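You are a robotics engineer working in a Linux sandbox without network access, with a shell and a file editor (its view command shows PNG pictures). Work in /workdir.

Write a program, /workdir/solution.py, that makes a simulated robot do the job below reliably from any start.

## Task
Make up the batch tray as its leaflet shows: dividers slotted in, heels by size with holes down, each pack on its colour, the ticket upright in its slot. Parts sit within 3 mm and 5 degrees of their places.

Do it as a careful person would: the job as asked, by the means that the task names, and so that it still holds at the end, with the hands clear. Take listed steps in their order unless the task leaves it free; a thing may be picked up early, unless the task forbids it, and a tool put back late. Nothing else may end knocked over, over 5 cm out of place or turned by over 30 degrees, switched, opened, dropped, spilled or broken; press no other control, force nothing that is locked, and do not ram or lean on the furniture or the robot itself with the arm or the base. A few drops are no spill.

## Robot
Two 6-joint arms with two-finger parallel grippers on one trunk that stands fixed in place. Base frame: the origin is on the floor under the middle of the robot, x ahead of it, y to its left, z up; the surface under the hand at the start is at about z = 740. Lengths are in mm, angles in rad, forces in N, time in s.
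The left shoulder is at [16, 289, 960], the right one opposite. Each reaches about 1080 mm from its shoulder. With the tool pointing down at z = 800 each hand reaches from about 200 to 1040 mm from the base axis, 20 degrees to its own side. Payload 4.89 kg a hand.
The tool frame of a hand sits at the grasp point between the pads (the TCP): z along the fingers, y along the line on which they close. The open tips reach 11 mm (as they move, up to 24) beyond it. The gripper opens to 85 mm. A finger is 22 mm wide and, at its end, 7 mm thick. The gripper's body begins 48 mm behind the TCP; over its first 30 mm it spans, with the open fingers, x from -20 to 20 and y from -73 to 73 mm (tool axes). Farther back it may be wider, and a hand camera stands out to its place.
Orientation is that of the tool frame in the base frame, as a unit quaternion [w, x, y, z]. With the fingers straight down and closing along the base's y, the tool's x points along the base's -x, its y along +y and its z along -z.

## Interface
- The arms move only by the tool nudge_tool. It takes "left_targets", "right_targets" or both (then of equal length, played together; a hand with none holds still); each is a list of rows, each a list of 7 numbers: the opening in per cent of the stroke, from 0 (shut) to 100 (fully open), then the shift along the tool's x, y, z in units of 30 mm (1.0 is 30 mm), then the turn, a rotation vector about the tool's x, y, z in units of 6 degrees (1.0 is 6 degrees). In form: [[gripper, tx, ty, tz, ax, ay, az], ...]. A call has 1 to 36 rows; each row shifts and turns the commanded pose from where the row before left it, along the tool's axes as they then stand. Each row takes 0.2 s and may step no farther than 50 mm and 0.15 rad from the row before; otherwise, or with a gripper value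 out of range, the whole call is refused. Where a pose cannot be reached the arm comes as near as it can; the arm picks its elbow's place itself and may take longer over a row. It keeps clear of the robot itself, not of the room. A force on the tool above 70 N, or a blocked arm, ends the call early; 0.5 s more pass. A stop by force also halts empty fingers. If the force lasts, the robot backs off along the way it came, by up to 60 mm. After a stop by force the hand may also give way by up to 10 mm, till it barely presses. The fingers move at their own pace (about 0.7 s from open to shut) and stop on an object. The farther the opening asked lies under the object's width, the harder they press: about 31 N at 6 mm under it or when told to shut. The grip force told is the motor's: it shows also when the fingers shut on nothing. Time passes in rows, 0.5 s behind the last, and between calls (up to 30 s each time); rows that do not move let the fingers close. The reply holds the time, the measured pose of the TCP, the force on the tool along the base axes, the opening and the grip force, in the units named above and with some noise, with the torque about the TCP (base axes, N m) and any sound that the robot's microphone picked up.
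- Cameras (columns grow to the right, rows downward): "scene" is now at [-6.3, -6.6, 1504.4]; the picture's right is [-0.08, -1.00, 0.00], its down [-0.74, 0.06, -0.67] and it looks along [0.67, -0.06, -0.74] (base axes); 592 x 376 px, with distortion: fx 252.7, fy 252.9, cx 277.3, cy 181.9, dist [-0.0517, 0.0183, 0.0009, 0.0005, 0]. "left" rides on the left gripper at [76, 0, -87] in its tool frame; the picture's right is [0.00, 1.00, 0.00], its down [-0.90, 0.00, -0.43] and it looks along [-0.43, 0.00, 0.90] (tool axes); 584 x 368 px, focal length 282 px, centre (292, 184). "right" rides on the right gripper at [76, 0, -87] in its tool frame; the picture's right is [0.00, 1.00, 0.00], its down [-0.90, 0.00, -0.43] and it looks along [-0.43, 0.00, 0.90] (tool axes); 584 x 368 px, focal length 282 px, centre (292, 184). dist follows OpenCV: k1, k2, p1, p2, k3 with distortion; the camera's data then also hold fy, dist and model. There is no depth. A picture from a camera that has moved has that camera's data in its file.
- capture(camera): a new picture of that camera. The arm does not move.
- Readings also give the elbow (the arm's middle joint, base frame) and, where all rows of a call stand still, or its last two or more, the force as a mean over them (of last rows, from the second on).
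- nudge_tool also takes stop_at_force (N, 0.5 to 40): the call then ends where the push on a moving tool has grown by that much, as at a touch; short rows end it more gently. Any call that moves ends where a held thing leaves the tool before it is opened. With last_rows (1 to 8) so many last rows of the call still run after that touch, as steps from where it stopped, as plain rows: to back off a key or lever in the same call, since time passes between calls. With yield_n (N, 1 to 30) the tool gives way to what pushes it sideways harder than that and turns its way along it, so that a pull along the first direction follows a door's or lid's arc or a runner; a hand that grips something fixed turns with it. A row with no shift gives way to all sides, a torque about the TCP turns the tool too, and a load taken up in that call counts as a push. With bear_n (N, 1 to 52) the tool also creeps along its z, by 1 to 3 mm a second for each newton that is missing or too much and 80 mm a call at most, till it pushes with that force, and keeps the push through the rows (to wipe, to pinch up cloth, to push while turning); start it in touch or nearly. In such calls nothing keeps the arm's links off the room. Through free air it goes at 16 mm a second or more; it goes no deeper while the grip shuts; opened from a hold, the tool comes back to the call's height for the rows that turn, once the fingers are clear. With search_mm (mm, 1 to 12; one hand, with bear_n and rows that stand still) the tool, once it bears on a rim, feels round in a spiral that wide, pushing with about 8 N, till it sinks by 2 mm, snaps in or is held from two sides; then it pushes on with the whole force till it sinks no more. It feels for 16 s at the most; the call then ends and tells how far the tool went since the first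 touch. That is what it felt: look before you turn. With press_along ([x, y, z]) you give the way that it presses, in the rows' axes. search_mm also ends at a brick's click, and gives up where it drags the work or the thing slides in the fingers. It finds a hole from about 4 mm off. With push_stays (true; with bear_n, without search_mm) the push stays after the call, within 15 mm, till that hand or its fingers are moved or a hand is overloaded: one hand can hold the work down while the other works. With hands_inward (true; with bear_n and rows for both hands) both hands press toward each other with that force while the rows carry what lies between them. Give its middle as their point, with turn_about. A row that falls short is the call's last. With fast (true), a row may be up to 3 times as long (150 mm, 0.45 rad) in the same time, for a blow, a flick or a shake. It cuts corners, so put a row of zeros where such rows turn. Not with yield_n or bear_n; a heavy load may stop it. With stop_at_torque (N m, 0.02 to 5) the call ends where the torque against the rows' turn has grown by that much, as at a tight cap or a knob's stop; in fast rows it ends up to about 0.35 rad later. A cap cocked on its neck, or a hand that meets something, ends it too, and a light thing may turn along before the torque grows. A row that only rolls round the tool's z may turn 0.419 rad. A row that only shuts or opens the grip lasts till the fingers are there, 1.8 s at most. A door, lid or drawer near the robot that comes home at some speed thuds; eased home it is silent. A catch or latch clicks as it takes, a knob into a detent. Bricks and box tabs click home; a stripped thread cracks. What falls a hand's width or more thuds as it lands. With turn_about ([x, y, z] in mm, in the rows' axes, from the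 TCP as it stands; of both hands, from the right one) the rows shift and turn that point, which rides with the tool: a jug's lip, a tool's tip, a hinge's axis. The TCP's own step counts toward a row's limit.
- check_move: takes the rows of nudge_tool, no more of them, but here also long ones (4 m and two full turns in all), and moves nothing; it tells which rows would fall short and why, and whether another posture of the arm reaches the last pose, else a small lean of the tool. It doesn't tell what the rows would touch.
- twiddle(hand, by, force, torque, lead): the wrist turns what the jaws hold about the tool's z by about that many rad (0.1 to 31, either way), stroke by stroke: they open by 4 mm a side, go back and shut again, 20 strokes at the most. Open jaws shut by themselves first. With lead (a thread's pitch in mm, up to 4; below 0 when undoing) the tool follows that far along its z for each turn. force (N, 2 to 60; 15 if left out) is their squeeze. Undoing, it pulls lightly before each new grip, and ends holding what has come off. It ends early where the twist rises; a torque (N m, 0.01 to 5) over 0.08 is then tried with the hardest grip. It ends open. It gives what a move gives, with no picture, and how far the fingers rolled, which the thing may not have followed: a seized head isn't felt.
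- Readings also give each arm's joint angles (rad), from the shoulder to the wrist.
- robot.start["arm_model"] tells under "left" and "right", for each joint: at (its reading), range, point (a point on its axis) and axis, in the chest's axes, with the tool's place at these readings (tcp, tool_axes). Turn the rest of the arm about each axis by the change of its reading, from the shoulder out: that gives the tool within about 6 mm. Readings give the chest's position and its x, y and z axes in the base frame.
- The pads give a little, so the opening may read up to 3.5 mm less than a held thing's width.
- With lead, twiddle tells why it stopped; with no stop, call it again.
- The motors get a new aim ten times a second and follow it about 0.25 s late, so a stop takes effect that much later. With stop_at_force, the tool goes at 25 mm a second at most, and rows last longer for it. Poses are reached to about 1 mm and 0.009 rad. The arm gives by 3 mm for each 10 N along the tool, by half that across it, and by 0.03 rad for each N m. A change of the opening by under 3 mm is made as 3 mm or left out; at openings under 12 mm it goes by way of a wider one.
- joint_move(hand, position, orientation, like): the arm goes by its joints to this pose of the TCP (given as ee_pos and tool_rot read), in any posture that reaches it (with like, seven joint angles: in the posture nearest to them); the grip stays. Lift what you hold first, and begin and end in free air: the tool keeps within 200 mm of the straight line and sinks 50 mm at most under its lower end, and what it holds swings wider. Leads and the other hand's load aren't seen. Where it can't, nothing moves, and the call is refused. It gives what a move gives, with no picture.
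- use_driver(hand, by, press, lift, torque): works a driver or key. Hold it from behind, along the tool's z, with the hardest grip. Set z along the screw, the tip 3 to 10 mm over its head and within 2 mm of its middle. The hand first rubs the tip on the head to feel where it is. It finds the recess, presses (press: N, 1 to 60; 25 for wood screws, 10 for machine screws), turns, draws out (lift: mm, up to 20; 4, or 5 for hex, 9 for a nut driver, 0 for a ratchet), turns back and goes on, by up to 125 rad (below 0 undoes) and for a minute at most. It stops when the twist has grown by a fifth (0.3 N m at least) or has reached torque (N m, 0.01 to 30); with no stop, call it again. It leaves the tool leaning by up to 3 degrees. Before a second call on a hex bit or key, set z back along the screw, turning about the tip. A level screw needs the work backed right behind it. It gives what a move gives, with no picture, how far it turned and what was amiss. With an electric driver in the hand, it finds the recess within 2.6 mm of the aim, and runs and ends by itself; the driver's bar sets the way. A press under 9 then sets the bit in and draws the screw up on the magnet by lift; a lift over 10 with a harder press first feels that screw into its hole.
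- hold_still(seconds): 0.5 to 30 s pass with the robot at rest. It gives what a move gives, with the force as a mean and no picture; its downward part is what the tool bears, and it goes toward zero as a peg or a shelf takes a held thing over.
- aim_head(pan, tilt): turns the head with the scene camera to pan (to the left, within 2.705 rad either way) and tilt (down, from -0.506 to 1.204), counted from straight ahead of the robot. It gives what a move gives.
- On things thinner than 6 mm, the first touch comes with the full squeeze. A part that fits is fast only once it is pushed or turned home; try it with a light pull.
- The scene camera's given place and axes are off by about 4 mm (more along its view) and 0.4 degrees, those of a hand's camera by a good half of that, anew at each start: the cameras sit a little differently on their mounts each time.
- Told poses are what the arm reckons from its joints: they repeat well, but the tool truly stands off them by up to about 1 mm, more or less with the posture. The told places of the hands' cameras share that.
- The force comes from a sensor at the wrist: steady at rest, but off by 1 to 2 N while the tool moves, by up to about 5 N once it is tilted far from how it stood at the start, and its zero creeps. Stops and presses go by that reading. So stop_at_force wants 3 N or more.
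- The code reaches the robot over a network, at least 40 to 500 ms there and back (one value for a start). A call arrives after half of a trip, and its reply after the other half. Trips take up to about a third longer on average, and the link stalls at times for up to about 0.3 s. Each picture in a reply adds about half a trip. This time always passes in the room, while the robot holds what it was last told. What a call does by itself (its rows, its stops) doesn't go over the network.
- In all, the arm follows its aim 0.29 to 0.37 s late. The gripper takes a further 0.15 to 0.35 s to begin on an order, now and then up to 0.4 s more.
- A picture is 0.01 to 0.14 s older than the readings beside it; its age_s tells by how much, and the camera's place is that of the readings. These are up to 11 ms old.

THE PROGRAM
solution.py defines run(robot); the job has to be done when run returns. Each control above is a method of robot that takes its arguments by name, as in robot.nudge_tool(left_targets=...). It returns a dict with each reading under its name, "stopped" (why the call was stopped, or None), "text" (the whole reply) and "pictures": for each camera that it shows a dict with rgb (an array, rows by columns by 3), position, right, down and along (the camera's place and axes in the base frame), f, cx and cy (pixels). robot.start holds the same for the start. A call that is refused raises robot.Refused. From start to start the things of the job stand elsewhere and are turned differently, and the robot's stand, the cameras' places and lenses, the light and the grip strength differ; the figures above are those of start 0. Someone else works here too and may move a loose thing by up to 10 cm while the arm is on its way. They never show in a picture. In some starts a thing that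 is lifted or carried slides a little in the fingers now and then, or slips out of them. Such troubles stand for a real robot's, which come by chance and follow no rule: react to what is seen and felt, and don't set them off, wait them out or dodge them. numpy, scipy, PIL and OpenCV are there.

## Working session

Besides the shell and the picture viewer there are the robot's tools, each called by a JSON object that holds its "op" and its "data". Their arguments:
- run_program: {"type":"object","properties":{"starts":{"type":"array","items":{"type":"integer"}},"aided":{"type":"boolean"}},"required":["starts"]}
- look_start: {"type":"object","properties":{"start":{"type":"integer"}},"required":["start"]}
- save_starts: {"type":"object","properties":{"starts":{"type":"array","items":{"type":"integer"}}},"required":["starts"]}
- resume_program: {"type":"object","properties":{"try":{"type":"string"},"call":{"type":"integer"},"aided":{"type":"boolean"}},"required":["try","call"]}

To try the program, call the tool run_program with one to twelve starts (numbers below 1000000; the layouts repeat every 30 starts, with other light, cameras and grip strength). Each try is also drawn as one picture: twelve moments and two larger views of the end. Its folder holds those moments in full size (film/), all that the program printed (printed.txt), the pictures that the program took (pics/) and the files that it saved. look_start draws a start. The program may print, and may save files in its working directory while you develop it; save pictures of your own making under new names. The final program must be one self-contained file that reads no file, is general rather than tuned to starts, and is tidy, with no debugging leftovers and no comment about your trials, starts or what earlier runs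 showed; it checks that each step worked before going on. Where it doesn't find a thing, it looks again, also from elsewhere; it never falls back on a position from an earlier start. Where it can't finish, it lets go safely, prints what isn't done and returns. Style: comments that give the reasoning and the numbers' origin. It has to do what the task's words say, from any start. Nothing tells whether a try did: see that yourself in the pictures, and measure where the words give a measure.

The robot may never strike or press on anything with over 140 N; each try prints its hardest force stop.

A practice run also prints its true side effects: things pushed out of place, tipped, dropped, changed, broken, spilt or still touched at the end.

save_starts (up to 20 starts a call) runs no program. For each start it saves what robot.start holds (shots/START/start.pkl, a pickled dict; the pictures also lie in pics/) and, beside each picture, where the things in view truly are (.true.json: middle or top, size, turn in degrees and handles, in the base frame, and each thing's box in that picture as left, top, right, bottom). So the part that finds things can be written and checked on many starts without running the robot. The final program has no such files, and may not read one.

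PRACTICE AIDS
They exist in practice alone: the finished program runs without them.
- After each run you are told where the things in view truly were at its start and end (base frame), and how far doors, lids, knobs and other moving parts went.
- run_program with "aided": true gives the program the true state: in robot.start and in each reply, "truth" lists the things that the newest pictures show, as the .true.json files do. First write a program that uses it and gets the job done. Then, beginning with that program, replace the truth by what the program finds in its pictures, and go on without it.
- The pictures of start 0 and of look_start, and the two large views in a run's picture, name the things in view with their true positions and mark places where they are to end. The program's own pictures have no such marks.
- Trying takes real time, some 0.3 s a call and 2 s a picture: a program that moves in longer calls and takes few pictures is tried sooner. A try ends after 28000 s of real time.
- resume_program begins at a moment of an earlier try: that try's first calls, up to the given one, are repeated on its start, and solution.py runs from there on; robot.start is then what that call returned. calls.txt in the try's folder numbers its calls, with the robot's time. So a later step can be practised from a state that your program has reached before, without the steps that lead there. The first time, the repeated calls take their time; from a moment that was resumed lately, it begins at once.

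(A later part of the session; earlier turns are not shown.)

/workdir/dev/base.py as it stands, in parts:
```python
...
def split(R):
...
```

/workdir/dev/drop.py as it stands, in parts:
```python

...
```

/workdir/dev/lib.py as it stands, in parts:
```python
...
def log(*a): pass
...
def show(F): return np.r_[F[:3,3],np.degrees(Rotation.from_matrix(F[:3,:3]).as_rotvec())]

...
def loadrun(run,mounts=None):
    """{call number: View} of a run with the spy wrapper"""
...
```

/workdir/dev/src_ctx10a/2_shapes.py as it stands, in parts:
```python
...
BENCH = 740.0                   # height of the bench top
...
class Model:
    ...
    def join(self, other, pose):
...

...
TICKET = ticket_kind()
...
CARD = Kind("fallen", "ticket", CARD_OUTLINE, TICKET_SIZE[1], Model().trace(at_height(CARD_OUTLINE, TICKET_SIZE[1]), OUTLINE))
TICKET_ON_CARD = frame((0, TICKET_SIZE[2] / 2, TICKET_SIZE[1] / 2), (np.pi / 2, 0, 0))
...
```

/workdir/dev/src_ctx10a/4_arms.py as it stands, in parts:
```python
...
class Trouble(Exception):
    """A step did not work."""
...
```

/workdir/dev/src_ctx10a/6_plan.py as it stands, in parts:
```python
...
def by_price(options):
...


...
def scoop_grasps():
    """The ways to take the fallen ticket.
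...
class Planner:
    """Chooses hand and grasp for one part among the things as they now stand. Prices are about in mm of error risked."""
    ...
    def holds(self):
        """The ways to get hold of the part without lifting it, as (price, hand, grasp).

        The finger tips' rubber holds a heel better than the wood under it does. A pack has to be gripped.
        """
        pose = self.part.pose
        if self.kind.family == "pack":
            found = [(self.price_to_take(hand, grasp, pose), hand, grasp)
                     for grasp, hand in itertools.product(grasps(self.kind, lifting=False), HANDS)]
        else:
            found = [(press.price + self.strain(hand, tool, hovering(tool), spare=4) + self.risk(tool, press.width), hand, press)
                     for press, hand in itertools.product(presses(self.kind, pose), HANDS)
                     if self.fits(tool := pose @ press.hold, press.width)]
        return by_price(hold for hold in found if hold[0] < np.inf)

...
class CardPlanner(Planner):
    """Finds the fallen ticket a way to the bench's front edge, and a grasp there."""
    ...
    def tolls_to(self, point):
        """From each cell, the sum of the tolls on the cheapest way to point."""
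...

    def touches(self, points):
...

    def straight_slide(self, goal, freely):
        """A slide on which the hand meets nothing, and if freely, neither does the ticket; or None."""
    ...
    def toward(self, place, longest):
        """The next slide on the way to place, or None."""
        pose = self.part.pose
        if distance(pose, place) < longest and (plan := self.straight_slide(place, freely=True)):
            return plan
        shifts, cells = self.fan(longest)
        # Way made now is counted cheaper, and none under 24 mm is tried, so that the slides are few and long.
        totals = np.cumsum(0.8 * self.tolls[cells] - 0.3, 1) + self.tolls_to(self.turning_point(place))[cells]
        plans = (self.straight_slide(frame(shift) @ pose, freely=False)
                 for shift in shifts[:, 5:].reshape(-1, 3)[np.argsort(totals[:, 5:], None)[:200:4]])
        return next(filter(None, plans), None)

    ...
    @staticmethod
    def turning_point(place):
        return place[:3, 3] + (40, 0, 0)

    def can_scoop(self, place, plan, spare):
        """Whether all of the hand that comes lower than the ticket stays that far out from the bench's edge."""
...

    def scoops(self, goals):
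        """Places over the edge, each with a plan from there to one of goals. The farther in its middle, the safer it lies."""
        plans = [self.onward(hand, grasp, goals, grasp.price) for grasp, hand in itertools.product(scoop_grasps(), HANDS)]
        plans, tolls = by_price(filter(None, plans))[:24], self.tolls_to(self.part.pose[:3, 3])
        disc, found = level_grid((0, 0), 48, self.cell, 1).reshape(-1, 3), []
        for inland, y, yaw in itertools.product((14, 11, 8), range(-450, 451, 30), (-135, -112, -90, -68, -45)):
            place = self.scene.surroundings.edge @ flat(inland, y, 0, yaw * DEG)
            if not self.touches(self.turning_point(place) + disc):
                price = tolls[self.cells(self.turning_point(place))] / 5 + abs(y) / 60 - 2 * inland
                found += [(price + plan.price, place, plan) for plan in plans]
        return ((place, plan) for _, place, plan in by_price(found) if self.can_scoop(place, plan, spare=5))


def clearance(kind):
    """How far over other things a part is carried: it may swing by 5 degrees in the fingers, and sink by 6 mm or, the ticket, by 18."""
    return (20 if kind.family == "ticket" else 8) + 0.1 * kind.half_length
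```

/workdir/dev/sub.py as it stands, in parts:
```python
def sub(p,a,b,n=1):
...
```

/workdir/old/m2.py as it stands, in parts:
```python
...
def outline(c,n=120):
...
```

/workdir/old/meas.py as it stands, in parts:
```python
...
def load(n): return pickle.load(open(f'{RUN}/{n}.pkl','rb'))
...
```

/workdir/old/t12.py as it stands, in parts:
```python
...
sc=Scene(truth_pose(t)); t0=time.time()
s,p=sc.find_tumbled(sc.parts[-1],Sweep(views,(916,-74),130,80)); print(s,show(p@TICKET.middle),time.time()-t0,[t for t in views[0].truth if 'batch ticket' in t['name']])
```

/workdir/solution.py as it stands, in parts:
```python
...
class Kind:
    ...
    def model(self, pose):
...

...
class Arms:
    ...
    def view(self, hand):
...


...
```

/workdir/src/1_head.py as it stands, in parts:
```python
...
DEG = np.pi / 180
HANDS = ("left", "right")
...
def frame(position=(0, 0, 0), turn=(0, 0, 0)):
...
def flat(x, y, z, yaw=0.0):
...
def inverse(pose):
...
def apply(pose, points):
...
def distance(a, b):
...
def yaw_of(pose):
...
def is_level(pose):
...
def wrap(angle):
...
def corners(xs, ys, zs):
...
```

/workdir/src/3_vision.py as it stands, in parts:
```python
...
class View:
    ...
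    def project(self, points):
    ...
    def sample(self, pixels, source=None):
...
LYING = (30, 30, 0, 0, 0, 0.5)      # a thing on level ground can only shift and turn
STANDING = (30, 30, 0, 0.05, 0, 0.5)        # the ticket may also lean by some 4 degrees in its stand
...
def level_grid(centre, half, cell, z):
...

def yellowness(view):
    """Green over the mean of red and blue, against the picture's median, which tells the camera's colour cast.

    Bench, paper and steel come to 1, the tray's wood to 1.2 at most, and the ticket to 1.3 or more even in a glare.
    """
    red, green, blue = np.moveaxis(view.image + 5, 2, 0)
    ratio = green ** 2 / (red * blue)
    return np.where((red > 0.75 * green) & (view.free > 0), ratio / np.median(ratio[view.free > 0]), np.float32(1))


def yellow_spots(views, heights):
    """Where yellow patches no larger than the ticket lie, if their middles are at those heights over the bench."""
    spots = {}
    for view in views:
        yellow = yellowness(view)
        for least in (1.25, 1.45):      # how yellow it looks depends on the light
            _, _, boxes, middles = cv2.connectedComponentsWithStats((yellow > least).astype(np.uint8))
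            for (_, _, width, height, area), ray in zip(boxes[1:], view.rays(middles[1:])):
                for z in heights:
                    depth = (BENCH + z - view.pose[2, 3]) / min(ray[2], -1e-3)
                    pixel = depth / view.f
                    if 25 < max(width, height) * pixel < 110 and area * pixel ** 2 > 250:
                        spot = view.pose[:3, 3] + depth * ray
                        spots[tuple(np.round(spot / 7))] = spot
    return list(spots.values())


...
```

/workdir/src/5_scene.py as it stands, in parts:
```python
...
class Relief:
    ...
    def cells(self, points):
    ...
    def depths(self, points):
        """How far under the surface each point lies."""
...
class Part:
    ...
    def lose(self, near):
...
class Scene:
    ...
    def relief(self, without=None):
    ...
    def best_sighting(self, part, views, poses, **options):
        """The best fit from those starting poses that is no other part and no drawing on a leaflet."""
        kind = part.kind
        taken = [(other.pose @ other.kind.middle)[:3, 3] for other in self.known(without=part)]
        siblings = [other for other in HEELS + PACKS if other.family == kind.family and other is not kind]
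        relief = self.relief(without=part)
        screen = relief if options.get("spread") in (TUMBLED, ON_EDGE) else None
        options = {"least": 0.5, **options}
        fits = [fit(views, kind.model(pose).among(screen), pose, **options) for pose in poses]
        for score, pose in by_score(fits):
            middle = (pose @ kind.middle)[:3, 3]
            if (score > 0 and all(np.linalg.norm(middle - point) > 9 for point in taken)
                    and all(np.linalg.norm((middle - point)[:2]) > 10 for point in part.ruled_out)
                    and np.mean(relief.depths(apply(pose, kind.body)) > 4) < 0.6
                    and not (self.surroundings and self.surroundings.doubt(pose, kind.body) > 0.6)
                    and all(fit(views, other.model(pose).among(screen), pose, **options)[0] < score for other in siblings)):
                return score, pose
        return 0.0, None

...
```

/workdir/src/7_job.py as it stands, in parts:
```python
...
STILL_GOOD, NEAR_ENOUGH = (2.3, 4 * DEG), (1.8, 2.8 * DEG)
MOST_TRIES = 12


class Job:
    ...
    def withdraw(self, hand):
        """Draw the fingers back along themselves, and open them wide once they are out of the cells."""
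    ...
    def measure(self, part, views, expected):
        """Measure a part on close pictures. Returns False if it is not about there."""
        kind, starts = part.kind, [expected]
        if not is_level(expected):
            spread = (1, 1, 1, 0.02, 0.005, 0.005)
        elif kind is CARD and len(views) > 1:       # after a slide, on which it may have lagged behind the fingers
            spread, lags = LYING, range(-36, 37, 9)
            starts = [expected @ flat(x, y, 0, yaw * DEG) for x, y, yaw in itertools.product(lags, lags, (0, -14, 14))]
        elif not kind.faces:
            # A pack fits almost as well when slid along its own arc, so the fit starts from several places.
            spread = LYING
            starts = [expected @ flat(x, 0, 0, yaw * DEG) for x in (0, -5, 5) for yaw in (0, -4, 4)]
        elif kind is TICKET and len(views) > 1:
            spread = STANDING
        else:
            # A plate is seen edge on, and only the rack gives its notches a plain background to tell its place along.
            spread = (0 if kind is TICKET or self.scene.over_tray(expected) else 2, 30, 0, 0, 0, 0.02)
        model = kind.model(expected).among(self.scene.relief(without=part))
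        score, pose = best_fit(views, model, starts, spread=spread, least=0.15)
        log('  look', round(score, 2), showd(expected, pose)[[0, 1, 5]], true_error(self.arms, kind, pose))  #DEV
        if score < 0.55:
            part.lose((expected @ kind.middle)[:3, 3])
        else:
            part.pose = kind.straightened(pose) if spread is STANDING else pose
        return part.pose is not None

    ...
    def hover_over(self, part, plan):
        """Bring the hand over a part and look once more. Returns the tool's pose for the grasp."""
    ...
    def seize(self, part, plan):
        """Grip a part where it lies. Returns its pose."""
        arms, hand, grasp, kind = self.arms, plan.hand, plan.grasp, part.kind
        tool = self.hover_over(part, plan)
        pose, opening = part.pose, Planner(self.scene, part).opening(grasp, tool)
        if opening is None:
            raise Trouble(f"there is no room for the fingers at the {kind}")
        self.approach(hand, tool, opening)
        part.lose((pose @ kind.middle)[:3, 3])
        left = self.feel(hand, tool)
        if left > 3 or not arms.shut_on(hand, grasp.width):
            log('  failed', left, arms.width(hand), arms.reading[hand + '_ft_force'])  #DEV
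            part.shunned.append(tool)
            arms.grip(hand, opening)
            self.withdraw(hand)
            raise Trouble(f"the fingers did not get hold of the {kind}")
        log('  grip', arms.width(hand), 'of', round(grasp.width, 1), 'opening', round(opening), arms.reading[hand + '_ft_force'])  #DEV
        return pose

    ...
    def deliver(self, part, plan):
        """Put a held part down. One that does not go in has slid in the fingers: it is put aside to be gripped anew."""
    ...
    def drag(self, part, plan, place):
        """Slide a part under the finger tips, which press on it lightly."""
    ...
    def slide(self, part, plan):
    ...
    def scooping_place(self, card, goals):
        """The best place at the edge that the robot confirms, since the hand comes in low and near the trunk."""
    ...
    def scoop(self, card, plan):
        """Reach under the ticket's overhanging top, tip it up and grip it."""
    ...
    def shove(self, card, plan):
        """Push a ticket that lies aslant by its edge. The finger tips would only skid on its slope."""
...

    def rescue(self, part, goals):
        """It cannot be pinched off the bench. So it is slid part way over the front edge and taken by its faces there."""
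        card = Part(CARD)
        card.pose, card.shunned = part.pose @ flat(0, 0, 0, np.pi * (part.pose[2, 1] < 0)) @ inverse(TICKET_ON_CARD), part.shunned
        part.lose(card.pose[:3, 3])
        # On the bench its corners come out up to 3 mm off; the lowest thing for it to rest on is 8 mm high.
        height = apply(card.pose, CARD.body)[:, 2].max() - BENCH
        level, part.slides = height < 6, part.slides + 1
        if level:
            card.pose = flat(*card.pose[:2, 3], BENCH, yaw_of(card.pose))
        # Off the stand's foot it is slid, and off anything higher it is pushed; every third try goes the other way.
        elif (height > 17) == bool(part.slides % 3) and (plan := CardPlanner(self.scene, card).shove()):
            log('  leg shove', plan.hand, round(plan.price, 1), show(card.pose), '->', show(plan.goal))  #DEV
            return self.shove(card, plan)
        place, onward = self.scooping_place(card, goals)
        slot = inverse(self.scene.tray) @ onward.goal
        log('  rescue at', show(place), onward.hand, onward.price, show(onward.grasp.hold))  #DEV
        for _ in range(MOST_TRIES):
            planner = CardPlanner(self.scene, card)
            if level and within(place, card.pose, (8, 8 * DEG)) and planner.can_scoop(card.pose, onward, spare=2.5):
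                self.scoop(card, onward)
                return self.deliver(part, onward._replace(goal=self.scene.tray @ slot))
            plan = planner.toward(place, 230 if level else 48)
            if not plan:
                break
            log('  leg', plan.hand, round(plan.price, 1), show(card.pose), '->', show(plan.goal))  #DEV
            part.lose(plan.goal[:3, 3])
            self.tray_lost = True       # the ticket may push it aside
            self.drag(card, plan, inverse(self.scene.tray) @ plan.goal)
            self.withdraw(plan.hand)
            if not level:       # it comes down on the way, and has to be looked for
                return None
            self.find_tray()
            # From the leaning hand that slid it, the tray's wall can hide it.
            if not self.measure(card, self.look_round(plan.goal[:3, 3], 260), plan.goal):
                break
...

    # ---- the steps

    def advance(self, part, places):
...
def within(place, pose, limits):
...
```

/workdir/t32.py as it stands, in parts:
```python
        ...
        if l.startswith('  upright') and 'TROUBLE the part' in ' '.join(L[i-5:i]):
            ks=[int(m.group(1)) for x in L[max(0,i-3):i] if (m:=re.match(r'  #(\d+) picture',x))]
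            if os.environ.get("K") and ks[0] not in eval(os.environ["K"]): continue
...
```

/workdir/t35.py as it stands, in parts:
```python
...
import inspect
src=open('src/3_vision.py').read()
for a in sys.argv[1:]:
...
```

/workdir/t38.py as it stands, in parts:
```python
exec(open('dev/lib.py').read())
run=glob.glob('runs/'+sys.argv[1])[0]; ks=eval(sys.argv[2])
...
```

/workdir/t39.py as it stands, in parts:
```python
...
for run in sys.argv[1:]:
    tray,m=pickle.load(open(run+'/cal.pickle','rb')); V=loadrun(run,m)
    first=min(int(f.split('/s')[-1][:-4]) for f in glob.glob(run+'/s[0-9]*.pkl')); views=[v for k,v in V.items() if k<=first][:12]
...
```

```bash
cd /workdir && grep -B7 -A3 'passed its limit' runs/045_start155/log.txt | cut -c1-140; echo; for s in 152 157 158 159 160; do grep -B3 -A6 'did not get hold' runs/045_start$s/log.txt | grep -E 'failed|upright|look' | cut -c1-75 | paste -s; done; echo; grep -B3 'no room' runs/045_start160/log.txt | grep -v picture | cut -c1-100; echo;  awk '/^ticket/{on=1} on' runs/045_start160/log.txt | grep -m2 -B22 -A7 'could not be slid' | grep -v 'the force on' | cut -c1-130 | tail -34
```

```text
  #336 picture right
  #338 picture right
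  look 1.0 [-0.56 -1.03 -0.  ] TRUE unseen
  leg right 2.0 [ 688.26 -282.83  740.      0.      0.    -64.76] -> [ 504.67 -176.83  740.      0.      0.    -64.76]
  #340 picture right
  look 1.0 [ 0.03 -0.1  -0.  ] TRUE unseen
  #343 t=787.3 stopped: stopped in row 12 (right hand): the force on the tool changed by as much as was asked; the commanded pose now lies o
  #344 t=789.4 stopped: stopped in row 7 (right hand): the force on the tool passed its limit at 70 N (the readings are from after the stop)
  slide: [-210.62  -37.45   -0.3     0.02    0.11    0.  ] [-0.4, -0.6, 0.1]
  #350 picture left
  #352 picture left

  look 0.99 [-0.18 -0.36  0.01] TRUE-est [-0.7 -0.1  0. ] yaw 0.2 tilt 0	  failed 0.8329836253248045 44.7 [-0.2, -0.7, 5.1]	  upright large heel 0.99 [585.79 342.52 740.     0.     0.   -74.06]
  look 0.98 [-0.93 -0.19  0.12] TRUE-est [ 2.  -0.2  0.2] yaw 0.3 tilt 0	  failed 0.4905321525369602 31.2 [0.6, 0.4, 0.0]	  upright white pack 0.85 [ 918.44 -365.98  740.     -0.     -0.    -96.36]
  look 0.97 [-1.1   0.06  0.21] TRUE-est [ 0.3 -0.4  0.2] yaw 0.1 tilt 0	  failed 0.9620847321619848 31.2 [1.0, 0.2, 0.6]	  upright red pack 0.89 [ 770.25 -309.6   740.      0.      0.    -86.07]
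  look 0.98 [-0.11  0.33  0.36] TRUE-est [-0.5 -0.5  0. ] yaw -0.7 tilt 0	  failed 0.5970869254091339 45.2 [0.6, 0.2, 7.1]	  upright large heel 0.99 [711.5  372.96 740.     0.     0.    -1.42]
  look 0.9 [ 0.54  0.07 -0.09] TRUE-est [ 0.2 -0.5  0. ] yaw 0.5 tilt 0	  failed 0.3973643575770634 44.5 [-0.6, 0.3, 0.7]	  upright large heel 0.99 [715.55 235.35 740.     0.     0.    -8.39]

  plan Plan right price 4.6 grasp 0.0 to [ 82. -78.   6.  -0.]
  look 0.98 [-0.35  0.55 -0.16] TRUE-est [-0.8  0.6  0.2] yaw -0.7 tilt 0
TROUBLE there is no room for the fingers at the grey pack
--
  look 0.98 [-0.03 -0.12 -0.03] TRUE-est [-0.7  0.3  0.3] yaw -0.4 tilt 0
  tray 0.99 [ 0.13 -0.15  0.01]
TROUBLE there is no room for the fingers at the grey pack

  #434 picture right
  #436 picture right
  #438 picture right
  #440 picture right
  #442 picture right
  look 0.36 [ -0.63  10.42 -20.53] TRUE unseen
TROUBLE the fallen ticket could not be slid to the bench's edge
  #444 picture right
  #446 picture right
  #448 picture right
  upright ticket 0.39 [ 495.52 -334.27  747.77    0.      0.    -89.33]
  tumbled 0.96 [ 542.36 -303.7   741.76   78.79  -54.22  -51.66]
  found TRUE-est [ 0.5 -0.2 -1. ] yaw 0.1 tilt 90
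ticket t=996.4 at [ 542.36 -303.7   741.76   78.79  -54.22  -51.66] off [ 161.85 -290.74  -10.24   90.3    16.25   17.43]
  rescue at [ 511.17 -300.    740.     -0.     -0.   -135.  ] right 6.713132307110818 [  18.     -0.     71.32 -180.      0.      
  leg right 1.4 [ 516.88 -313.97  740.      0.      0.    -68.08] -> [ 511.17 -300.    740.     -0.     -0.   -135.  ]
  #452 picture right
  look 1.0 [-0.16  0.19  0.09] TRUE unseen
  slide: [-0.58  0.83  0.5  -0.41 -0.24  0.01] [1.3, -3.3, 7.8]
  #461 picture right
  #463 picture right
  #465 picture right
  #467 picture right
  #469 picture right
  #471 picture right
  look 0.26 [ 35.6  -18.48  -0.02] TRUE unseen
TROUBLE the fallen ticket could not be slid to the bench's edge
  #473 picture right
  #475 picture right
  #477 picture right
  upright ticket 0.35 [ 496.43 -344.3   747.84   -0.     -0.    -90.77]
  tumbled 0.92 [ 540.09 -303.46  742.96   71.93  -71.55  -68.21]
  found TRUE-est [-0.4 -0.5 -1.3] yaw 0.2 tilt 90
ticket t=1062.5 at [ 540.09 -303.46  742.96   71.93  -71.55  -68.21] off [ 161.76 -292.91   -9.04   93.23   -0.17   -0.91]
```

```bash
cd /workdir && cat > /tmp/e.py <<'EOF'
exec(open('dev/sub.py').read())
s=open('src/7_job.py').read()
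a=s.index('    def rescue(self'); b=s.index('    # ---- the steps')
s=s[:a]+'''    def rescue(self, part, goals):
        """It cannot be pinched off the bench. So slide by slide it goes part way over the front edge, to be taken by its faces."""
        card = Part(CARD)
        card.pose, card.shunned = part.pose @ flat(0, 0, 0, np.pi * (part.pose[2, 1] < 0)) @ inverse(TICKET_ON_CARD), part.shunned
        part.lose(card.pose[:3, 3])
        # On the bench its corners come out up to 3 mm off; the lowest thing for it to rest on is 8 mm high.
        height = apply(card.pose, CARD.body)[:, 2].max() - BENCH
        level = height < 6
        part.slides += not level
        if level:
            card.pose = flat(*card.pose[:2, 3], BENCH, yaw_of(card.pose))
        # Off the stand's foot it is slid, and off anything higher it is pushed; every third try goes the other way.
        if not level and (height > 17) == bool(part.slides % 3) and (plan := CardPlanner(self.scene, card).shove()):
            log('  leg shove', plan.hand, round(plan.price, 1), show(card.pose), '->', show(plan.goal))  #DEV
            self.shove(card, plan)
        else:
            place, onward = self.scooping_place(card, goals)
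            log('  rescue at', show(place), onward.hand, onward.price, show(onward.grasp.hold))  #DEV
            if place is card.pose:
                self.scoop(card, onward)
                self.deliver(part, onward)
                return
            plan = CardPlanner(self.scene, card).toward(place, 230 if level else 48)
            if not plan:
                raise Trouble("the fallen ticket cannot be slid toward the bench's edge")
            log('  leg', plan.hand, round(plan.price, 1), show(card.pose), '->', show(plan.goal))  #DEV
            self.drag(card, plan, inverse(self.scene.tray) @ plan.goal)
            part.lose(0.6 * plan.goal[:3, 3] + 0.4 * card.pose[:3, 3])     # it may have stayed behind the fingers
        self.withdraw(plan.hand)
        self.tray_lost = True       # the ticket can push it along with less force than a stop can be set to

'''+s[b:]
open('src/7_job.py','w').write(s)
sub('src/7_job.py','''        self.withdraw(hand)
        self.tray_lost = True       # it slides at less than the least force that a stop can be set to
''','')
sub('src/7_job.py','''        elif kind is CARD and len(views) > 1:       # after a slide, on which it may have lagged behind the fingers
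            spread, lags = LYING, range(-36, 37, 9)
            starts = [expected @ flat(x, y, 0, yaw * DEG) for x, y, yaw in itertools.product(lags, lags, (0, -14, 14))]
''','')
sub('src/7_job.py','''MOST_TRIES = 12
''','''MOST_TRIES = 24     # moves of one part; a fallen ticket alone takes some eight
''')
sub('src/7_job.py','''        tool = self.hover_over(part, plan)
        pose, opening = part.pose, Planner(self.scene, part).opening(grasp, tool)
        if opening is None:
''','''        planned, planner = part.pose @ grasp.take, Planner(self.scene, part)
        tool = self.hover_over(part, plan)
        pose, opening = part.pose, Planner(self.scene, part).opening(grasp, tool)
        if opening is None and within(planned, tool, NEAR_ENOUGH):      # a tight place, where the touch has to decide
            opening = planner.opening(grasp, planned)
        if opening is None:
''')
sub('src/6_plan.py','''        pose = self.part.pose
        if distance(pose, place) < longest and (plan := self.straight_slide(place, freely=True)):
            return plan
''','''        pose, turning = self.part.pose, self.turning_place(place)
        goal = place if abs(wrap(yaw_of(place) - yaw_of(pose))) < 3 * DEG else turning
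        if distance(pose, goal) < longest and (plan := self.straight_slide(goal, freely=True)):
            return plan
''')
sub('src/6_plan.py','''self.tolls_to(self.turning_point(place))[cells]''','''self.tolls_to(turning[:3, 3])[cells]''')
sub('src/6_plan.py','''    def turning_point(place):
        return place[:3, 3] + (40, 0, 0)
''','''    def turning_place(place):
        """The ticket turns with the fingers only while the bench is under both of their tips."""
        return frame((40, 0, 0)) @ place
''')
s=open('src/6_plan.py').read()
a=s.index('    def scoops(self'); b=s.index('def clearance')
s=s[:a]+'''    def scoops(self, goals):
        """Places over the edge, each with a plan from there to one of goals: first where it lies, if that will do."""
        pose, edge = self.part.pose, self.scene.surroundings.edge
        plans = [self.onward(hand, grasp, goals, grasp.price) for grasp, hand in itertools.product(scoop_grasps(), HANDS)]
        plans, tolls = by_price(filter(None, plans))[:24], self.tolls_to(pose[:3, 3])
        yield from ((pose, plan) for plan in plans if is_level(pose) and self.can_scoop(pose, plan, spare=2.5))
        disc, found = level_grid((0, 0), 48, self.cell, 1).reshape(-1, 3), []
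        # Its top has to point out over the edge, within 45 degrees.
        now = yaw_of(inverse(edge) @ pose)
        yaws = np.r_[np.linspace(-135, -45, 5) * DEG, np.clip(now, -135 * DEG, -45 * DEG)]
        for inland, y, yaw in itertools.product((14, 11, 8), range(-450, 451, 30), yaws):
            place, turn = edge @ flat(inland, y, 0, yaw), abs(wrap(yaw - now))
            turning = self.turning_place(place)[:3, 3]
            if not self.touches(turning + disc):
                # The farther in its middle, the safer it lies. A turn takes one more slide.
                price = tolls[self.cells(turning)] / 5 + abs(y) / 60 - 2 * inland + 12 * (turn > DEG) + 3 * turn
                found += [(price + plan.price, place, plan) for plan in plans]
        yield from ((place, plan) for _, place, plan in by_price(found) if self.can_scoop(place, plan, spare=5))


'''+s[b:]
open('src/6_plan.py','w').write(s)
EOF
python3 /tmp/e.py && ./build.sh && cat > t40.py <<'EOF'
# how yellow upright tickets look: true ones and false ones
exec(open('dev/lib.py').read())
import re
pts=corners(np.linspace(-26,26,9),(0,),np.linspace(24,50,5))
for run in sorted(glob.glob('runs/045_*')+glob.glob('runs/044_*')+glob.glob('runs/040_*')):
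    L=open(run+'/log.txt').read().split('\n'); tray,m=pickle.load(open(run+'/cal.pickle','rb')); V=loadrun(run,m); out=[]
    def share(views,p): return [int(100*np.mean(v.sample(v.project(apply(p,pts))[0][None],yellowness(v))>1.25)) for v in views]
    for i,l in enumerate(L):
        if l.startswith('  upright ticket') and '[' in l and float(l.split()[2])>.55:
            ks=[int(x.group(1)) for y in L[i-4:i] if (x:=re.match(r'  #(\d+) picture',y))]
            if len(ks)!=3: continue
            q=np.array(l.split('[')[1].strip('] ').split(),float); p=frame(q[:3],q[3:]*DEG); views=[V[k] for k in ks]
            T=[t for v in views for t in v.truth if 'batch ticket' in t['name']]
            ok=bool(T) and np.linalg.norm(T[0]['centre']-(p@TICKET.middle)[:3,3])<6
            out.append(('T' if ok else 'F',l.split()[2],share(views,p)))
    if 'FINAL []' in ' '.join(L[-4:]) and '040' not in run:
        views=list(V.values())[-3:]; t=[t for v in views for t in v.truth if 'batch ticket' in t['name']][0]
        p=flat(*t['centre'],t['yaw']*DEG)@inverse(TICKET.middle); out.append(('END',[l for l in L if '  look' in l][-1].split()[1],share(views,p)))
    print(run[5:],str(out).replace("'",'').replace(',',''))
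EOF
python3 t40.py | cut -c1-260
```

```text
2342 solution.py
040_start145 []
040_start146 []
040_start147 []
040_start148 [(T 0.85 [100 100 100])]
040_start149 [(T 0.97 [100 100 100])]
040_start150 []
044_start151 [(END 0.84 [28 91 100])]
044_start152 [(END 0.92 [60 73 100])]
044_start153 [(F 0.57 [0 48 0]) (F 0.59 [8 6 0]) (F 0.56 [0 4 0]) (F 0.67 [13 0 28]) (F 0.61 [0 4 0]) (F 0.64 [0 4 0])]
044_start154 [(T 0.9 [100 100 100])]
044_start155 [(F 0.62 [31 0 28]) (F 0.56 [0 0 4]) (F 0.57 [8 0 17])]
044_start156 []
045_start152 [(END 0.89 [57 75 100])]
045_start153 [(T 0.93 [100 100 100]) (END 0.91 [22 93 100])]
045_start155 [(END 0.92 [35 93 100])]
045_start156 [(F 0.71 [0 0 0]) (END 0.88 [11 100 100])]
045_start157 [(END 0.89 [22 91 100])]
045_start158 [(END 0.91 [13 100 100])]
045_start159 [(T 0.76 [100 100 100]) (END 0.86 [33 91 100])]
045_start160 [(T 0.88 [100 100 100])]
```

```bash
cd /workdir && cat > /tmp/e.py <<'EOF'
exec(open('dev/sub.py').read())
sub('src/6_plan.py','''np.clip(now, -135 * DEG, -45 * DEG)]''','''now]''')
sub('src/6_plan.py','''        # Its top has to point out over the edge, within 45 degrees.
''','''        # Its top has to point out over the edge; it may do so already.
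''')
sub('src/3_vision.py','''def yellow_spots(views, heights):''','''def stands_yellow(views, pose):
    """Whether some picture shows a standing ticket's face there. The edges of an empty slot can pass for its outline."""
    face = apply(pose, corners(np.linspace(-26, 26, 9), (0,), np.linspace(24, 50, 5)))
    return any(np.mean(view.sample(view.project(face)[0][None], yellowness(view)) > 1.25) > 0.7 for view in views)


def yellow_spots(views, heights):''')
sub('src/5_scene.py','''                    and np.mean(relief.depths(apply(pose, kind.body)) > 4) < 0.6
''','''                    and np.mean(relief.depths(apply(pose, kind.body)) > 4) < 0.6
                    and (kind.model(pose) is not TICKET.upright or stands_yellow(views, pose))
''')
sub('src/7_job.py','''        if score < 0.55:
''','''        if score < 0.55 or spread is STANDING and not stands_yellow(views, pose):
''')
sub('src/3_vision.py','''def yellowness(view):''','''@functools.lru_cache(maxsize=12)
def yellowness(view):''')
EOF
python3 /tmp/e.py && (python3 t39.py runs/045_* > /tmp/a.txt 2>&1 & python3 t39.py runs/044_* > /tmp/b.txt 2>&1; wait); cat /tmp/a.txt /tmp/b.txt | grep -v '\[\]' | cut -c1-150; ./build.sh && cat dev/drop.py >> solution.py
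```

```text
045_start152 ['ticket 0.79 d0.1']
045_start153 ['ticket 0.74 d0.3']
045_start157 ['ticket 0.76 d0.3']
045_start158 ['ticket 0.79 d0.5']
045_start159 ['grey pack 0.79 d0.4', 'ticket 0.79 d0.8']
045_start160 ['ticket 0.73 d0.1']
044_start151 ['medium heel 0.73 d0.3']
044_start153 ['ticket 0.76 d0.4']
044_start154 ['ticket 0.68 d0.6']
044_start156 ['ticket 0.78 d0.1']
2350 solution.py
```

{"op": "run_program", "data": {"starts": [159,160,161,162,163,164,165,166], "aided": true}}

```text
start 159: the program ran to its end; ended at 885 s after 404 calls; force stops 0; side effects: none; picture: runs/046_start159/film.png
truly, at the start (base frame, mm): wooden batch tray middle [757.0, 40.0, 754.0], turned -90.0 degrees; small bare heel middle [664.0, -380.0, 748.0], turned -4.0 degrees; small bare heel middle [905.0, 465.0, 748.0], turned -172.0 degrees; banded pack of grey covers middle [582.0, 93.0, 751.0], turned -88.0 degrees; medium bare heel middle [663.0, 529.0, 749.0], turned 180.0 degrees; medium bare heel middle [856.0, -337.0, 749.0], turned 87.0 degrees; banded pack of white covers middle [988.0, -287.0, 751.0], turned -166.0 degrees; large bare heel middle [783.0, -339.0, 751.0], turned 101.0 degrees; large bare heel middle [670.0, 353.0, 751.0], turned -6.0 degrees; banded pack of red covers middle [786.0, -214.0, 751.0], turned 7.0 degrees; long divider middle [880.0, 353.0, 757.0], turned -6.0 degrees; short divider middle [874.0, 293.0, 757.0], turned -6.0 degrees; long divider middle [877.0, 323.0, 757.0], turned -6.0 degrees; short divider middle [871.0, 264.0, 757.0], turned -6.0 degrees; yellow batch ticket middle [954.0, 37.0, 775.0], turned -92.0 degrees; feed plate middle [710.0, -510.0, 761.0], turned 0.0 degrees
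truly, at the end (base frame, mm): wooden batch tray middle [757.0, 39.0, 754.0], turned -90.0 degrees; small bare heel middle [672.0, 76.0, 754.0], turned -90.0 degrees; small bare heel middle [671.0, 158.0, 754.0], turned -90.0 degrees; banded pack of grey covers middle [671.0, -42.0, 757.0], turned -90.0 degrees; medium bare heel middle [750.0, 157.0, 756.0], turned -89.0 degrees; medium bare heel middle [750.0, 75.0, 756.0], turned -90.0 degrees; banded pack of white covers middle [750.0, -43.0, 757.0], turned -90.0 degrees; large bare heel middle [828.0, 76.0, 757.0], turned -90.0 degrees; large bare heel middle [829.0, 157.0, 757.0], turned -88.0 degrees; banded pack of red covers middle [827.0, -43.0, 757.0], turned -91.0 degrees; long divider middle [788.0, 39.0, 757.0], turned -90.0 degrees; short divider middle [750.0, 117.0, 757.0], turned 0.0 degrees; long divider middle [711.0, 39.0, 757.0], turned -90.0 degrees; short divider middle [750.0, 35.0, 757.0], turned 0.0 degrees; yellow batch ticket middle [882.0, -43.0, 779.0], turned -90.0 degrees; star nut middle [613.0, -650.0, 749.0], turned -90.0 degrees
Trying again, as the part has left the fingers.
The tray is made up, and every part was seen in its place.

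start 160: the program ran to its end; ended at 967 s after 430 calls; force stops 0; side effects: none; picture: runs/046_start160/film.png
truly, at the start (base frame, mm): wooden batch tray middle [707.0, -60.0, 754.0], turned -90.0 degrees; small bare heel middle [662.0, -510.0, 748.0], turned 43.0 degrees; small bare heel middle [716.0, 385.0, 748.0], turned -166.0 degrees; banded pack of grey covers middle [533.0, -215.0, 751.0], turned -91.0 degrees; medium bare heel middle [627.0, 329.0, 749.0], turned -57.0 degrees; medium bare heel middle [567.0, -395.0, 749.0], turned 11.0 degrees; banded pack of white covers middle [917.0, -323.0, 751.0], turned -37.0 degrees; large bare heel middle [853.0, -454.0, 751.0], turned 22.0 degrees; large bare heel middle [772.0, 299.0, 751.0], turned 0.0 degrees; banded pack of red covers middle [691.0, -325.0, 751.0], turned 113.0 degrees; long divider middle [748.0, 234.0, 757.0], turned 4.0 degrees; short divider middle [753.0, 174.0, 757.0], turned 4.0 degrees; long divider middle [750.0, 204.0, 757.0], turned 4.0 degrees; short divider middle [755.0, 144.0, 757.0], turned 4.0 degrees; yellow batch ticket middle [881.0, 37.0, 775.0], turned -105.0 degrees; feed plate middle [660.0, -610.0, 761.0], turned 0.0 degrees
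truly, at the end (base frame, mm): wooden batch tray middle [705.0, -59.0, 754.0], turned -90.0 degrees; small bare heel middle [620.0, -23.0, 754.0], turned -90.0 degrees; small bare heel middle [620.0, 59.0, 754.0], turned -90.0 degrees; banded pack of grey covers middle [619.0, -142.0, 757.0], turned -90.0 degrees; medium bare heel middle [698.0, 61.0, 756.0], turned -91.0 degrees; medium bare heel middle [697.0, -23.0, 756.0], turned -90.0 degrees; banded pack of white covers middle [699.0, -141.0, 757.0], turned -90.0 degrees; large bare heel middle [776.0, -23.0, 757.0], turned -89.0 degrees; large bare heel middle [776.0, 60.0, 757.0], turned -90.0 degrees; banded pack of red covers middle [777.0, -140.0, 757.0], turned -91.0 degrees; long divider middle [737.0, -60.0, 757.0], turned -90.0 degrees; short divider middle [698.0, 18.0, 757.0], turned 0.0 degrees; long divider middle [660.0, -60.0, 757.0], turned -90.0 degrees; short divider middle [698.0, -64.0, 757.0], turned 0.0 degrees; yellow batch ticket middle [830.0, -141.0, 780.0], turned 90.0 degrees; feed plate middle [660.0, -610.0, 761.0], turned 0.0 degrees
Trying again, as the fingers did not get hold of the medium heel.
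Trying again, as the part has left the fingers.
The tray is made up, and every part was seen in its place.

start 161: the program ran to its end; ended at 1173 s after 523 calls; force stops 0; side effects: none; picture: runs/046_start161/film.png
truly, at the start (base frame, mm): wooden batch tray middle [644.0, 65.0, 754.0], turned -90.0 degrees; small bare heel middle [518.0, -321.0, 748.0], turned -115.0 degrees; small bare heel middle [807.0, 414.0, 748.0], turned 22.0 degrees; banded pack of grey covers middle [553.0, -193.0, 751.0], turned 38.0 degrees; medium bare heel middle [573.0, 463.0, 749.0], turned 12.0 degrees; medium bare heel middle [524.0, -418.0, 749.0], turned -53.0 degrees; banded pack of white covers middle [870.0, -255.0, 751.0], turned 103.0 degrees; large bare heel middle [807.0, -398.0, 751.0], turned 40.0 degrees; large bare heel middle [666.0, 448.0, 751.0], turned 40.0 degrees; banded pack of red covers middle [713.0, -210.0, 751.0], turned -77.0 degrees; long divider middle [655.0, 350.0, 757.0], turned 0.0 degrees; short divider middle [655.0, 290.0, 757.0], turned 0.0 degrees; long divider middle [655.0, 320.0, 757.0], turned 0.0 degrees; short divider middle [655.0, 260.0, 757.0], turned 0.0 degrees; yellow batch ticket middle [826.0, 112.0, 775.0], turned -74.0 degrees; divider rack middle [655.0, 305.0, 747.0], turned -90.0 degrees
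truly, at the end (base frame, mm): wooden batch tray middle [634.0, 43.0, 754.0], turned -96.0 degrees; small bare heel middle [554.0, 89.0, 754.0], turned -95.0 degrees; small bare heel middle [562.0, 169.0, 754.0], turned -95.0 degrees; banded pack of grey covers middle [541.0, -29.0, 757.0], turned -96.0 degrees; medium bare heel middle [638.0, 162.0, 756.0], turned -94.0 degrees; medium bare heel middle [631.0, 81.0, 756.0], turned -94.0 degrees; banded pack of white covers middle [619.0, -37.0, 757.0], turned -97.0 degrees; large bare heel middle [708.0, 74.0, 757.0], turned -93.0 degrees; large bare heel middle [716.0, 156.0, 757.0], turned -97.0 degrees; banded pack of red covers middle [697.0, -45.0, 757.0], turned -96.0 degrees; long divider middle [666.0, 40.0, 757.0], turned -96.0 degrees; short divider middle [635.0, 121.0, 757.0], turned -6.0 degrees; long divider middle [588.0, 48.0, 757.0], turned -96.0 degrees; short divider middle [626.0, 40.0, 757.0], turned -6.0 degrees; yellow batch ticket middle [750.0, -52.0, 779.0], turned -96.0 degrees; star nut middle [513.0, -650.0, 749.0], turned -90.0 degrees
The long divider did not go in.
Trying again, as the fingers did not get hold of the medium heel.
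Trying again, as the part has left the fingers.
The tray is made up, and every part was seen in its place.

start 162: the program ran to its end; ended at 948 s after 410 calls; force stops 0; side effects: none; picture: runs/046_start162/film.png
truly, at the start (base frame, mm): wooden batch tray middle [692.0, 11.0, 754.0], turned -89.0 degrees; small bare heel middle [551.0, -490.0, 748.0], turned -26.0 degrees; small bare heel middle [867.0, 406.0, 748.0], turned -167.0 degrees; banded pack of grey covers middle [577.0, -370.0, 751.0], turned -94.0 degrees; medium bare heel middle [579.0, 417.0, 749.0], turned -51.0 degrees; medium bare heel middle [671.0, -474.0, 749.0], turned -143.0 degrees; banded pack of white covers middle [752.0, -200.0, 751.0], turned -179.0 degrees; large bare heel middle [802.0, -429.0, 751.0], turned 24.0 degrees; large bare heel middle [672.0, 419.0, 751.0], turned -49.0 degrees; banded pack of red covers middle [682.0, -322.0, 751.0], turned -70.0 degrees; long divider middle [697.0, 313.0, 757.0], turned 2.0 degrees; short divider middle [699.0, 253.0, 757.0], turned 2.0 degrees; long divider middle [698.0, 283.0, 757.0], turned 2.0 degrees; short divider middle [700.0, 223.0, 757.0], turned 2.0 degrees; yellow batch ticket middle [864.0, 165.0, 775.0], turned -86.0 degrees; feed plate middle [660.0, -560.0, 761.0], turned 0.0 degrees
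truly, at the end (base frame, mm): wooden batch tray middle [692.0, 15.0, 754.0], turned -89.0 degrees; small bare heel middle [607.0, 50.0, 754.0], turned -89.0 degrees; small bare heel middle [604.0, 133.0, 754.0], turned -89.0 degrees; banded pack of grey covers middle [607.0, -68.0, 757.0], turned -89.0 degrees; medium bare heel middle [683.0, 134.0, 756.0], turned -90.0 degrees; medium bare heel middle [685.0, 52.0, 756.0], turned -89.0 degrees; banded pack of white covers middle [686.0, -67.0, 757.0], turned -89.0 degrees; large bare heel middle [763.0, 53.0, 757.0], turned -88.0 degrees; large bare heel middle [761.0, 136.0, 757.0], turned -91.0 degrees; banded pack of red covers middle [764.0, -67.0, 757.0], turned -89.0 degrees; long divider middle [724.0, 15.0, 757.0], turned -89.0 degrees; short divider middle [684.0, 92.0, 757.0], turned 1.0 degrees; long divider middle [646.0, 14.0, 757.0], turned -89.0 degrees; short divider middle [685.0, 11.0, 757.0], turned 1.0 degrees; yellow batch ticket middle [819.0, -64.0, 779.0], turned 91.0 degrees; feed plate middle [660.0, -560.0, 761.0], turned 0.0 degrees
Trying again, as the part has left the fingers.
The tray is made up, and every part was seen in its place.

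start 163: the program ran to its end; ended at 812 s after 511 calls; force stops 0; side effects: none; picture: runs/046_start163/film.png
truly, at the start (base frame, mm): wooden batch tray middle [633.0, -43.0, 754.0], turned -94.0 degrees; small bare heel middle [586.0, -506.0, 748.0], turned 161.0 degrees; small bare heel middle [705.0, 340.0, 748.0], turned -87.0 degrees; banded pack of grey covers middle [545.0, -312.0, 751.0], turned -98.0 degrees; medium bare heel middle [500.0, 307.0, 749.0], turned 118.0 degrees; medium bare heel middle [704.0, -500.0, 749.0], turned -140.0 degrees; banded pack of white covers middle [883.0, -317.0, 751.0], turned 149.0 degrees; large bare heel middle [831.0, -424.0, 751.0], turned 22.0 degrees; large bare heel middle [593.0, 311.0, 751.0], turned -157.0 degrees; banded pack of red covers middle [667.0, -343.0, 751.0], turned -106.0 degrees; long divider middle [655.0, 250.0, 757.0], turned 0.0 degrees; short divider middle [655.0, 190.0, 757.0], turned 0.0 degrees; long divider middle [655.0, 220.0, 757.0], turned 0.0 degrees; short divider middle [655.0, 160.0, 757.0], turned 0.0 degrees; yellow batch ticket middle [824.0, 11.0, 775.0], turned -87.0 degrees; feed plate middle [610.0, -610.0, 761.0], turned 0.0 degrees
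truly, at the end (base frame, mm): wooden batch tray middle [632.0, -41.0, 754.0], turned -94.0 degrees; small bare heel middle [550.0, 2.0, 754.0], turned -93.0 degrees; small bare heel middle [555.0, 83.0, 754.0], turned -94.0 degrees; banded pack of grey covers middle [541.0, -118.0, 757.0], turned -93.0 degrees; medium bare heel middle [633.0, 77.0, 756.0], turned -94.0 degrees; medium bare heel middle [627.0, -5.0, 756.0], turned -94.0 degrees; banded pack of white covers middle [620.0, -123.0, 757.0], turned -94.0 degrees; large bare heel middle [705.0, -8.0, 757.0], turned -94.0 degrees; large bare heel middle [710.0, 72.0, 757.0], turned -97.0 degrees; banded pack of red covers middle [697.0, -127.0, 757.0], turned -95.0 degrees; long divider middle [664.0, -44.0, 757.0], turned -94.0 degrees; short divider middle [630.0, 37.0, 757.0], turned -4.0 degrees; long divider middle [587.0, -39.0, 757.0], turned -94.0 degrees; short divider middle [625.0, -45.0, 757.0], turned -4.0 degrees; yellow batch ticket middle [752.0, -130.0, 779.0], turned 86.0 degrees; address label middle [703.0, 485.0, 815.0], turned -90.0 degrees
Trying again, as the fingers did not get hold of the small heel.
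Trying again, as the part has left the fingers.
The tray is made up, and every part was seen in its place.

start 164: the program ran to its end; ended at 982 s after 425 calls; force stops 0; side effects: none; picture: runs/046_start164/film.png
truly, at the start (base frame, mm): wooden batch tray middle [639.0, 44.0, 754.0], turned -89.0 degrees; small bare heel middle [506.0, -213.0, 748.0], turned -112.0 degrees; small bare heel middle [739.0, 471.0, 748.0], turned 69.0 degrees; banded pack of grey covers middle [830.0, -181.0, 751.0], turned 95.0 degrees; medium bare heel middle [520.0, 492.0, 749.0], turned 78.0 degrees; medium bare heel middle [585.0, -368.0, 749.0], turned -160.0 degrees; banded pack of white covers middle [734.0, -260.0, 751.0], turned -94.0 degrees; large bare heel middle [800.0, -379.0, 751.0], turned 170.0 degrees; large bare heel middle [646.0, 476.0, 751.0], turned -17.0 degrees; banded pack of red covers middle [620.0, -218.0, 751.0], turned -133.0 degrees; long divider middle [724.0, 361.0, 757.0], turned 6.0 degrees; short divider middle [730.0, 302.0, 757.0], turned 6.0 degrees; long divider middle [727.0, 331.0, 757.0], turned 6.0 degrees; short divider middle [733.0, 272.0, 757.0], turned 6.0 degrees; yellow batch ticket middle [855.0, 53.0, 775.0], turned -68.0 degrees; divider rack middle [729.0, 316.0, 747.0], turned -84.0 degrees
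truly, at the end (base frame, mm): wooden batch tray middle [639.0, 47.0, 754.0], turned -89.0 degrees; small bare heel middle [552.0, 82.0, 754.0], turned -89.0 degrees; small bare heel middle [551.0, 166.0, 754.0], turned -89.0 degrees; banded pack of grey covers middle [554.0, -35.0, 757.0], turned -88.0 degrees; medium bare heel middle [630.0, 165.0, 756.0], turned -86.0 degrees; medium bare heel middle [630.0, 85.0, 756.0], turned -89.0 degrees; banded pack of white covers middle [634.0, -36.0, 757.0], turned -89.0 degrees; large bare heel middle [707.0, 167.0, 757.0], turned -89.0 degrees; large bare heel middle [708.0, 84.0, 757.0], turned -89.0 degrees; banded pack of red covers middle [711.0, -33.0, 757.0], turned -90.0 degrees; long divider middle [670.0, 47.0, 757.0], turned -89.0 degrees; short divider middle [630.0, 125.0, 757.0], turned 1.0 degrees; long divider middle [592.0, 46.0, 757.0], turned -89.0 degrees; short divider middle [632.0, 42.0, 757.0], turned 1.0 degrees; yellow batch ticket middle [765.0, -33.0, 779.0], turned 91.0 degrees; star nut middle [513.0, -650.0, 749.0], turned -90.0 degrees
Trying again, as the part has left the fingers.
Trying again, as the fingers did not get hold of the large heel.
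Trying again, as the part has left the fingers.
The tray is made up, and every part was seen in its place.

start 165: the program ran to its end; ended at 1295 s after 544 calls; force stops 0; side effects: none; picture: runs/046_start165/film.png
truly, at the start (base frame, mm): wooden batch tray middle [717.0, -66.0, 754.0], turned -80.0 degrees; small bare heel middle [604.0, -464.0, 748.0], turned 86.0 degrees; small bare heel middle [925.0, 359.0, 748.0], turned 95.0 degrees; banded pack of grey covers middle [665.0, -379.0, 751.0], turned 177.0 degrees; medium bare heel middle [605.0, 241.0, 749.0], turned 89.0 degrees; medium bare heel middle [677.0, -512.0, 749.0], turned -49.0 degrees; banded pack of white covers middle [1006.0, -334.0, 751.0], turned -30.0 degrees; large bare heel middle [863.0, -510.0, 751.0], turned -104.0 degrees; large bare heel middle [718.0, 403.0, 751.0], turned 147.0 degrees; banded pack of red covers middle [801.0, -374.0, 751.0], turned 67.0 degrees; long divider middle [816.0, 242.0, 757.0], turned -2.0 degrees; short divider middle [814.0, 182.0, 757.0], turned -2.0 degrees; long divider middle [815.0, 212.0, 757.0], turned -2.0 degrees; short divider middle [813.0, 152.0, 757.0], turned -2.0 degrees; yellow batch ticket middle [929.0, 5.0, 775.0], turned -88.0 degrees; feed plate middle [710.0, -610.0, 761.0], turned 0.0 degrees
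truly, at the end (base frame, mm): wooden batch tray middle [715.0, -63.0, 754.0], turned -80.0 degrees; small bare heel middle [625.0, -42.0, 754.0], turned -79.0 degrees; small bare heel middle [611.0, 40.0, 754.0], turned -80.0 degrees; banded pack of grey covers middle [645.0, -160.0, 757.0], turned -80.0 degrees; medium bare heel middle [687.0, 53.0, 756.0], turned -78.0 degrees; medium bare heel middle [702.0, -28.0, 756.0], turned -79.0 degrees; banded pack of white covers middle [722.0, -146.0, 757.0], turned -80.0 degrees; large bare heel middle [763.0, 66.0, 757.0], turned -79.0 degrees; large bare heel middle [779.0, -15.0, 757.0], turned -81.0 degrees; banded pack of red covers middle [799.0, -132.0, 757.0], turned -80.0 degrees; long divider middle [747.0, -58.0, 757.0], turned -80.0 degrees; short divider middle [695.0, 12.0, 757.0], turned 10.0 degrees; long divider middle [670.0, -71.0, 757.0], turned -80.0 degrees; short divider middle [709.0, -68.0, 757.0], turned 10.0 degrees; yellow batch ticket middle [853.0, -122.0, 779.0], turned -80.0 degrees; feed plate middle [710.0, -610.0, 761.0], turned 0.0 degrees
Trying again, as the fingers did not get hold of the small heel.
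Trying again, as the fingers did not get hold of the small heel.
Trying again, as the fingers did not get hold of the small heel.
Trying again, as the part has left the fingers.
The tray is made up, and every part was seen in its place.

start 166: the program ran to its end; ended at 575 s after 274 calls; force stops 0; side effects: none; picture: runs/046_start166/film.png
truly, at the start (base frame, mm): wooden batch tray middle [698.0, -9.0, 754.0], turned -88.0 degrees; small bare heel middle [603.0, -430.0, 748.0], turned 54.0 degrees; small bare heel middle [717.0, 412.0, 748.0], turned 2.0 degrees; banded pack of grey covers middle [578.0, -296.0, 751.0], turned -120.0 degrees; medium bare heel middle [566.0, 418.0, 749.0], turned -113.0 degrees; medium bare heel middle [797.0, -364.0, 749.0], turned -45.0 degrees; banded pack of white covers middle [843.0, -263.0, 751.0], turned -158.0 degrees; large bare heel middle [900.0, -369.0, 751.0], turned 73.0 degrees; large bare heel middle [671.0, 488.0, 751.0], turned -113.0 degrees; banded pack of red covers middle [698.0, -300.0, 751.0], turned -82.0 degrees; long divider middle [748.0, 300.0, 757.0], turned 5.0 degrees; short divider middle [754.0, 240.0, 757.0], turned 5.0 degrees; long divider middle [751.0, 270.0, 757.0], turned 5.0 degrees; short divider middle [756.0, 210.0, 757.0], turned 5.0 degrees; yellow batch ticket middle [885.0, 55.0, 775.0], turned -81.0 degrees; feed plate middle [660.0, -560.0, 761.0], turned 0.0 degrees
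truly, at the end (base frame, mm): wooden batch tray middle [698.0, -9.0, 754.0], turned -88.0 degrees; small bare heel middle [613.0, 25.0, 754.0], turned -88.0 degrees; small bare heel middle [608.0, 107.0, 754.0], turned -88.0 degrees; banded pack of grey covers middle [615.0, -93.0, 757.0], turned -88.0 degrees; medium bare heel middle [686.0, 109.0, 756.0], turned -88.0 degrees; medium bare heel middle [689.0, 28.0, 756.0], turned -86.0 degrees; banded pack of white covers middle [694.0, -91.0, 757.0], turned -88.0 degrees; large bare heel middle [767.0, 30.0, 757.0], turned -87.0 degrees; large bare heel middle [764.0, 113.0, 757.0], turned -90.0 degrees; banded pack of red covers middle [772.0, -87.0, 757.0], turned -88.0 degrees; long divider middle [730.0, -8.0, 757.0], turned -88.0 degrees; short divider middle [688.0, 69.0, 757.0], turned 2.0 degrees; long divider middle [652.0, -10.0, 757.0], turned -88.0 degrees; short divider middle [691.0, -13.0, 757.0], turned 2.0 degrees; yellow batch ticket middle [826.0, -86.0, 779.0], turned -88.0 degrees; feed plate middle [660.0, -560.0, 761.0], turned 0.0 degrees
Trying again, as the part has left the fingers.
The tray is made up, and every part was seen in its place.
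```

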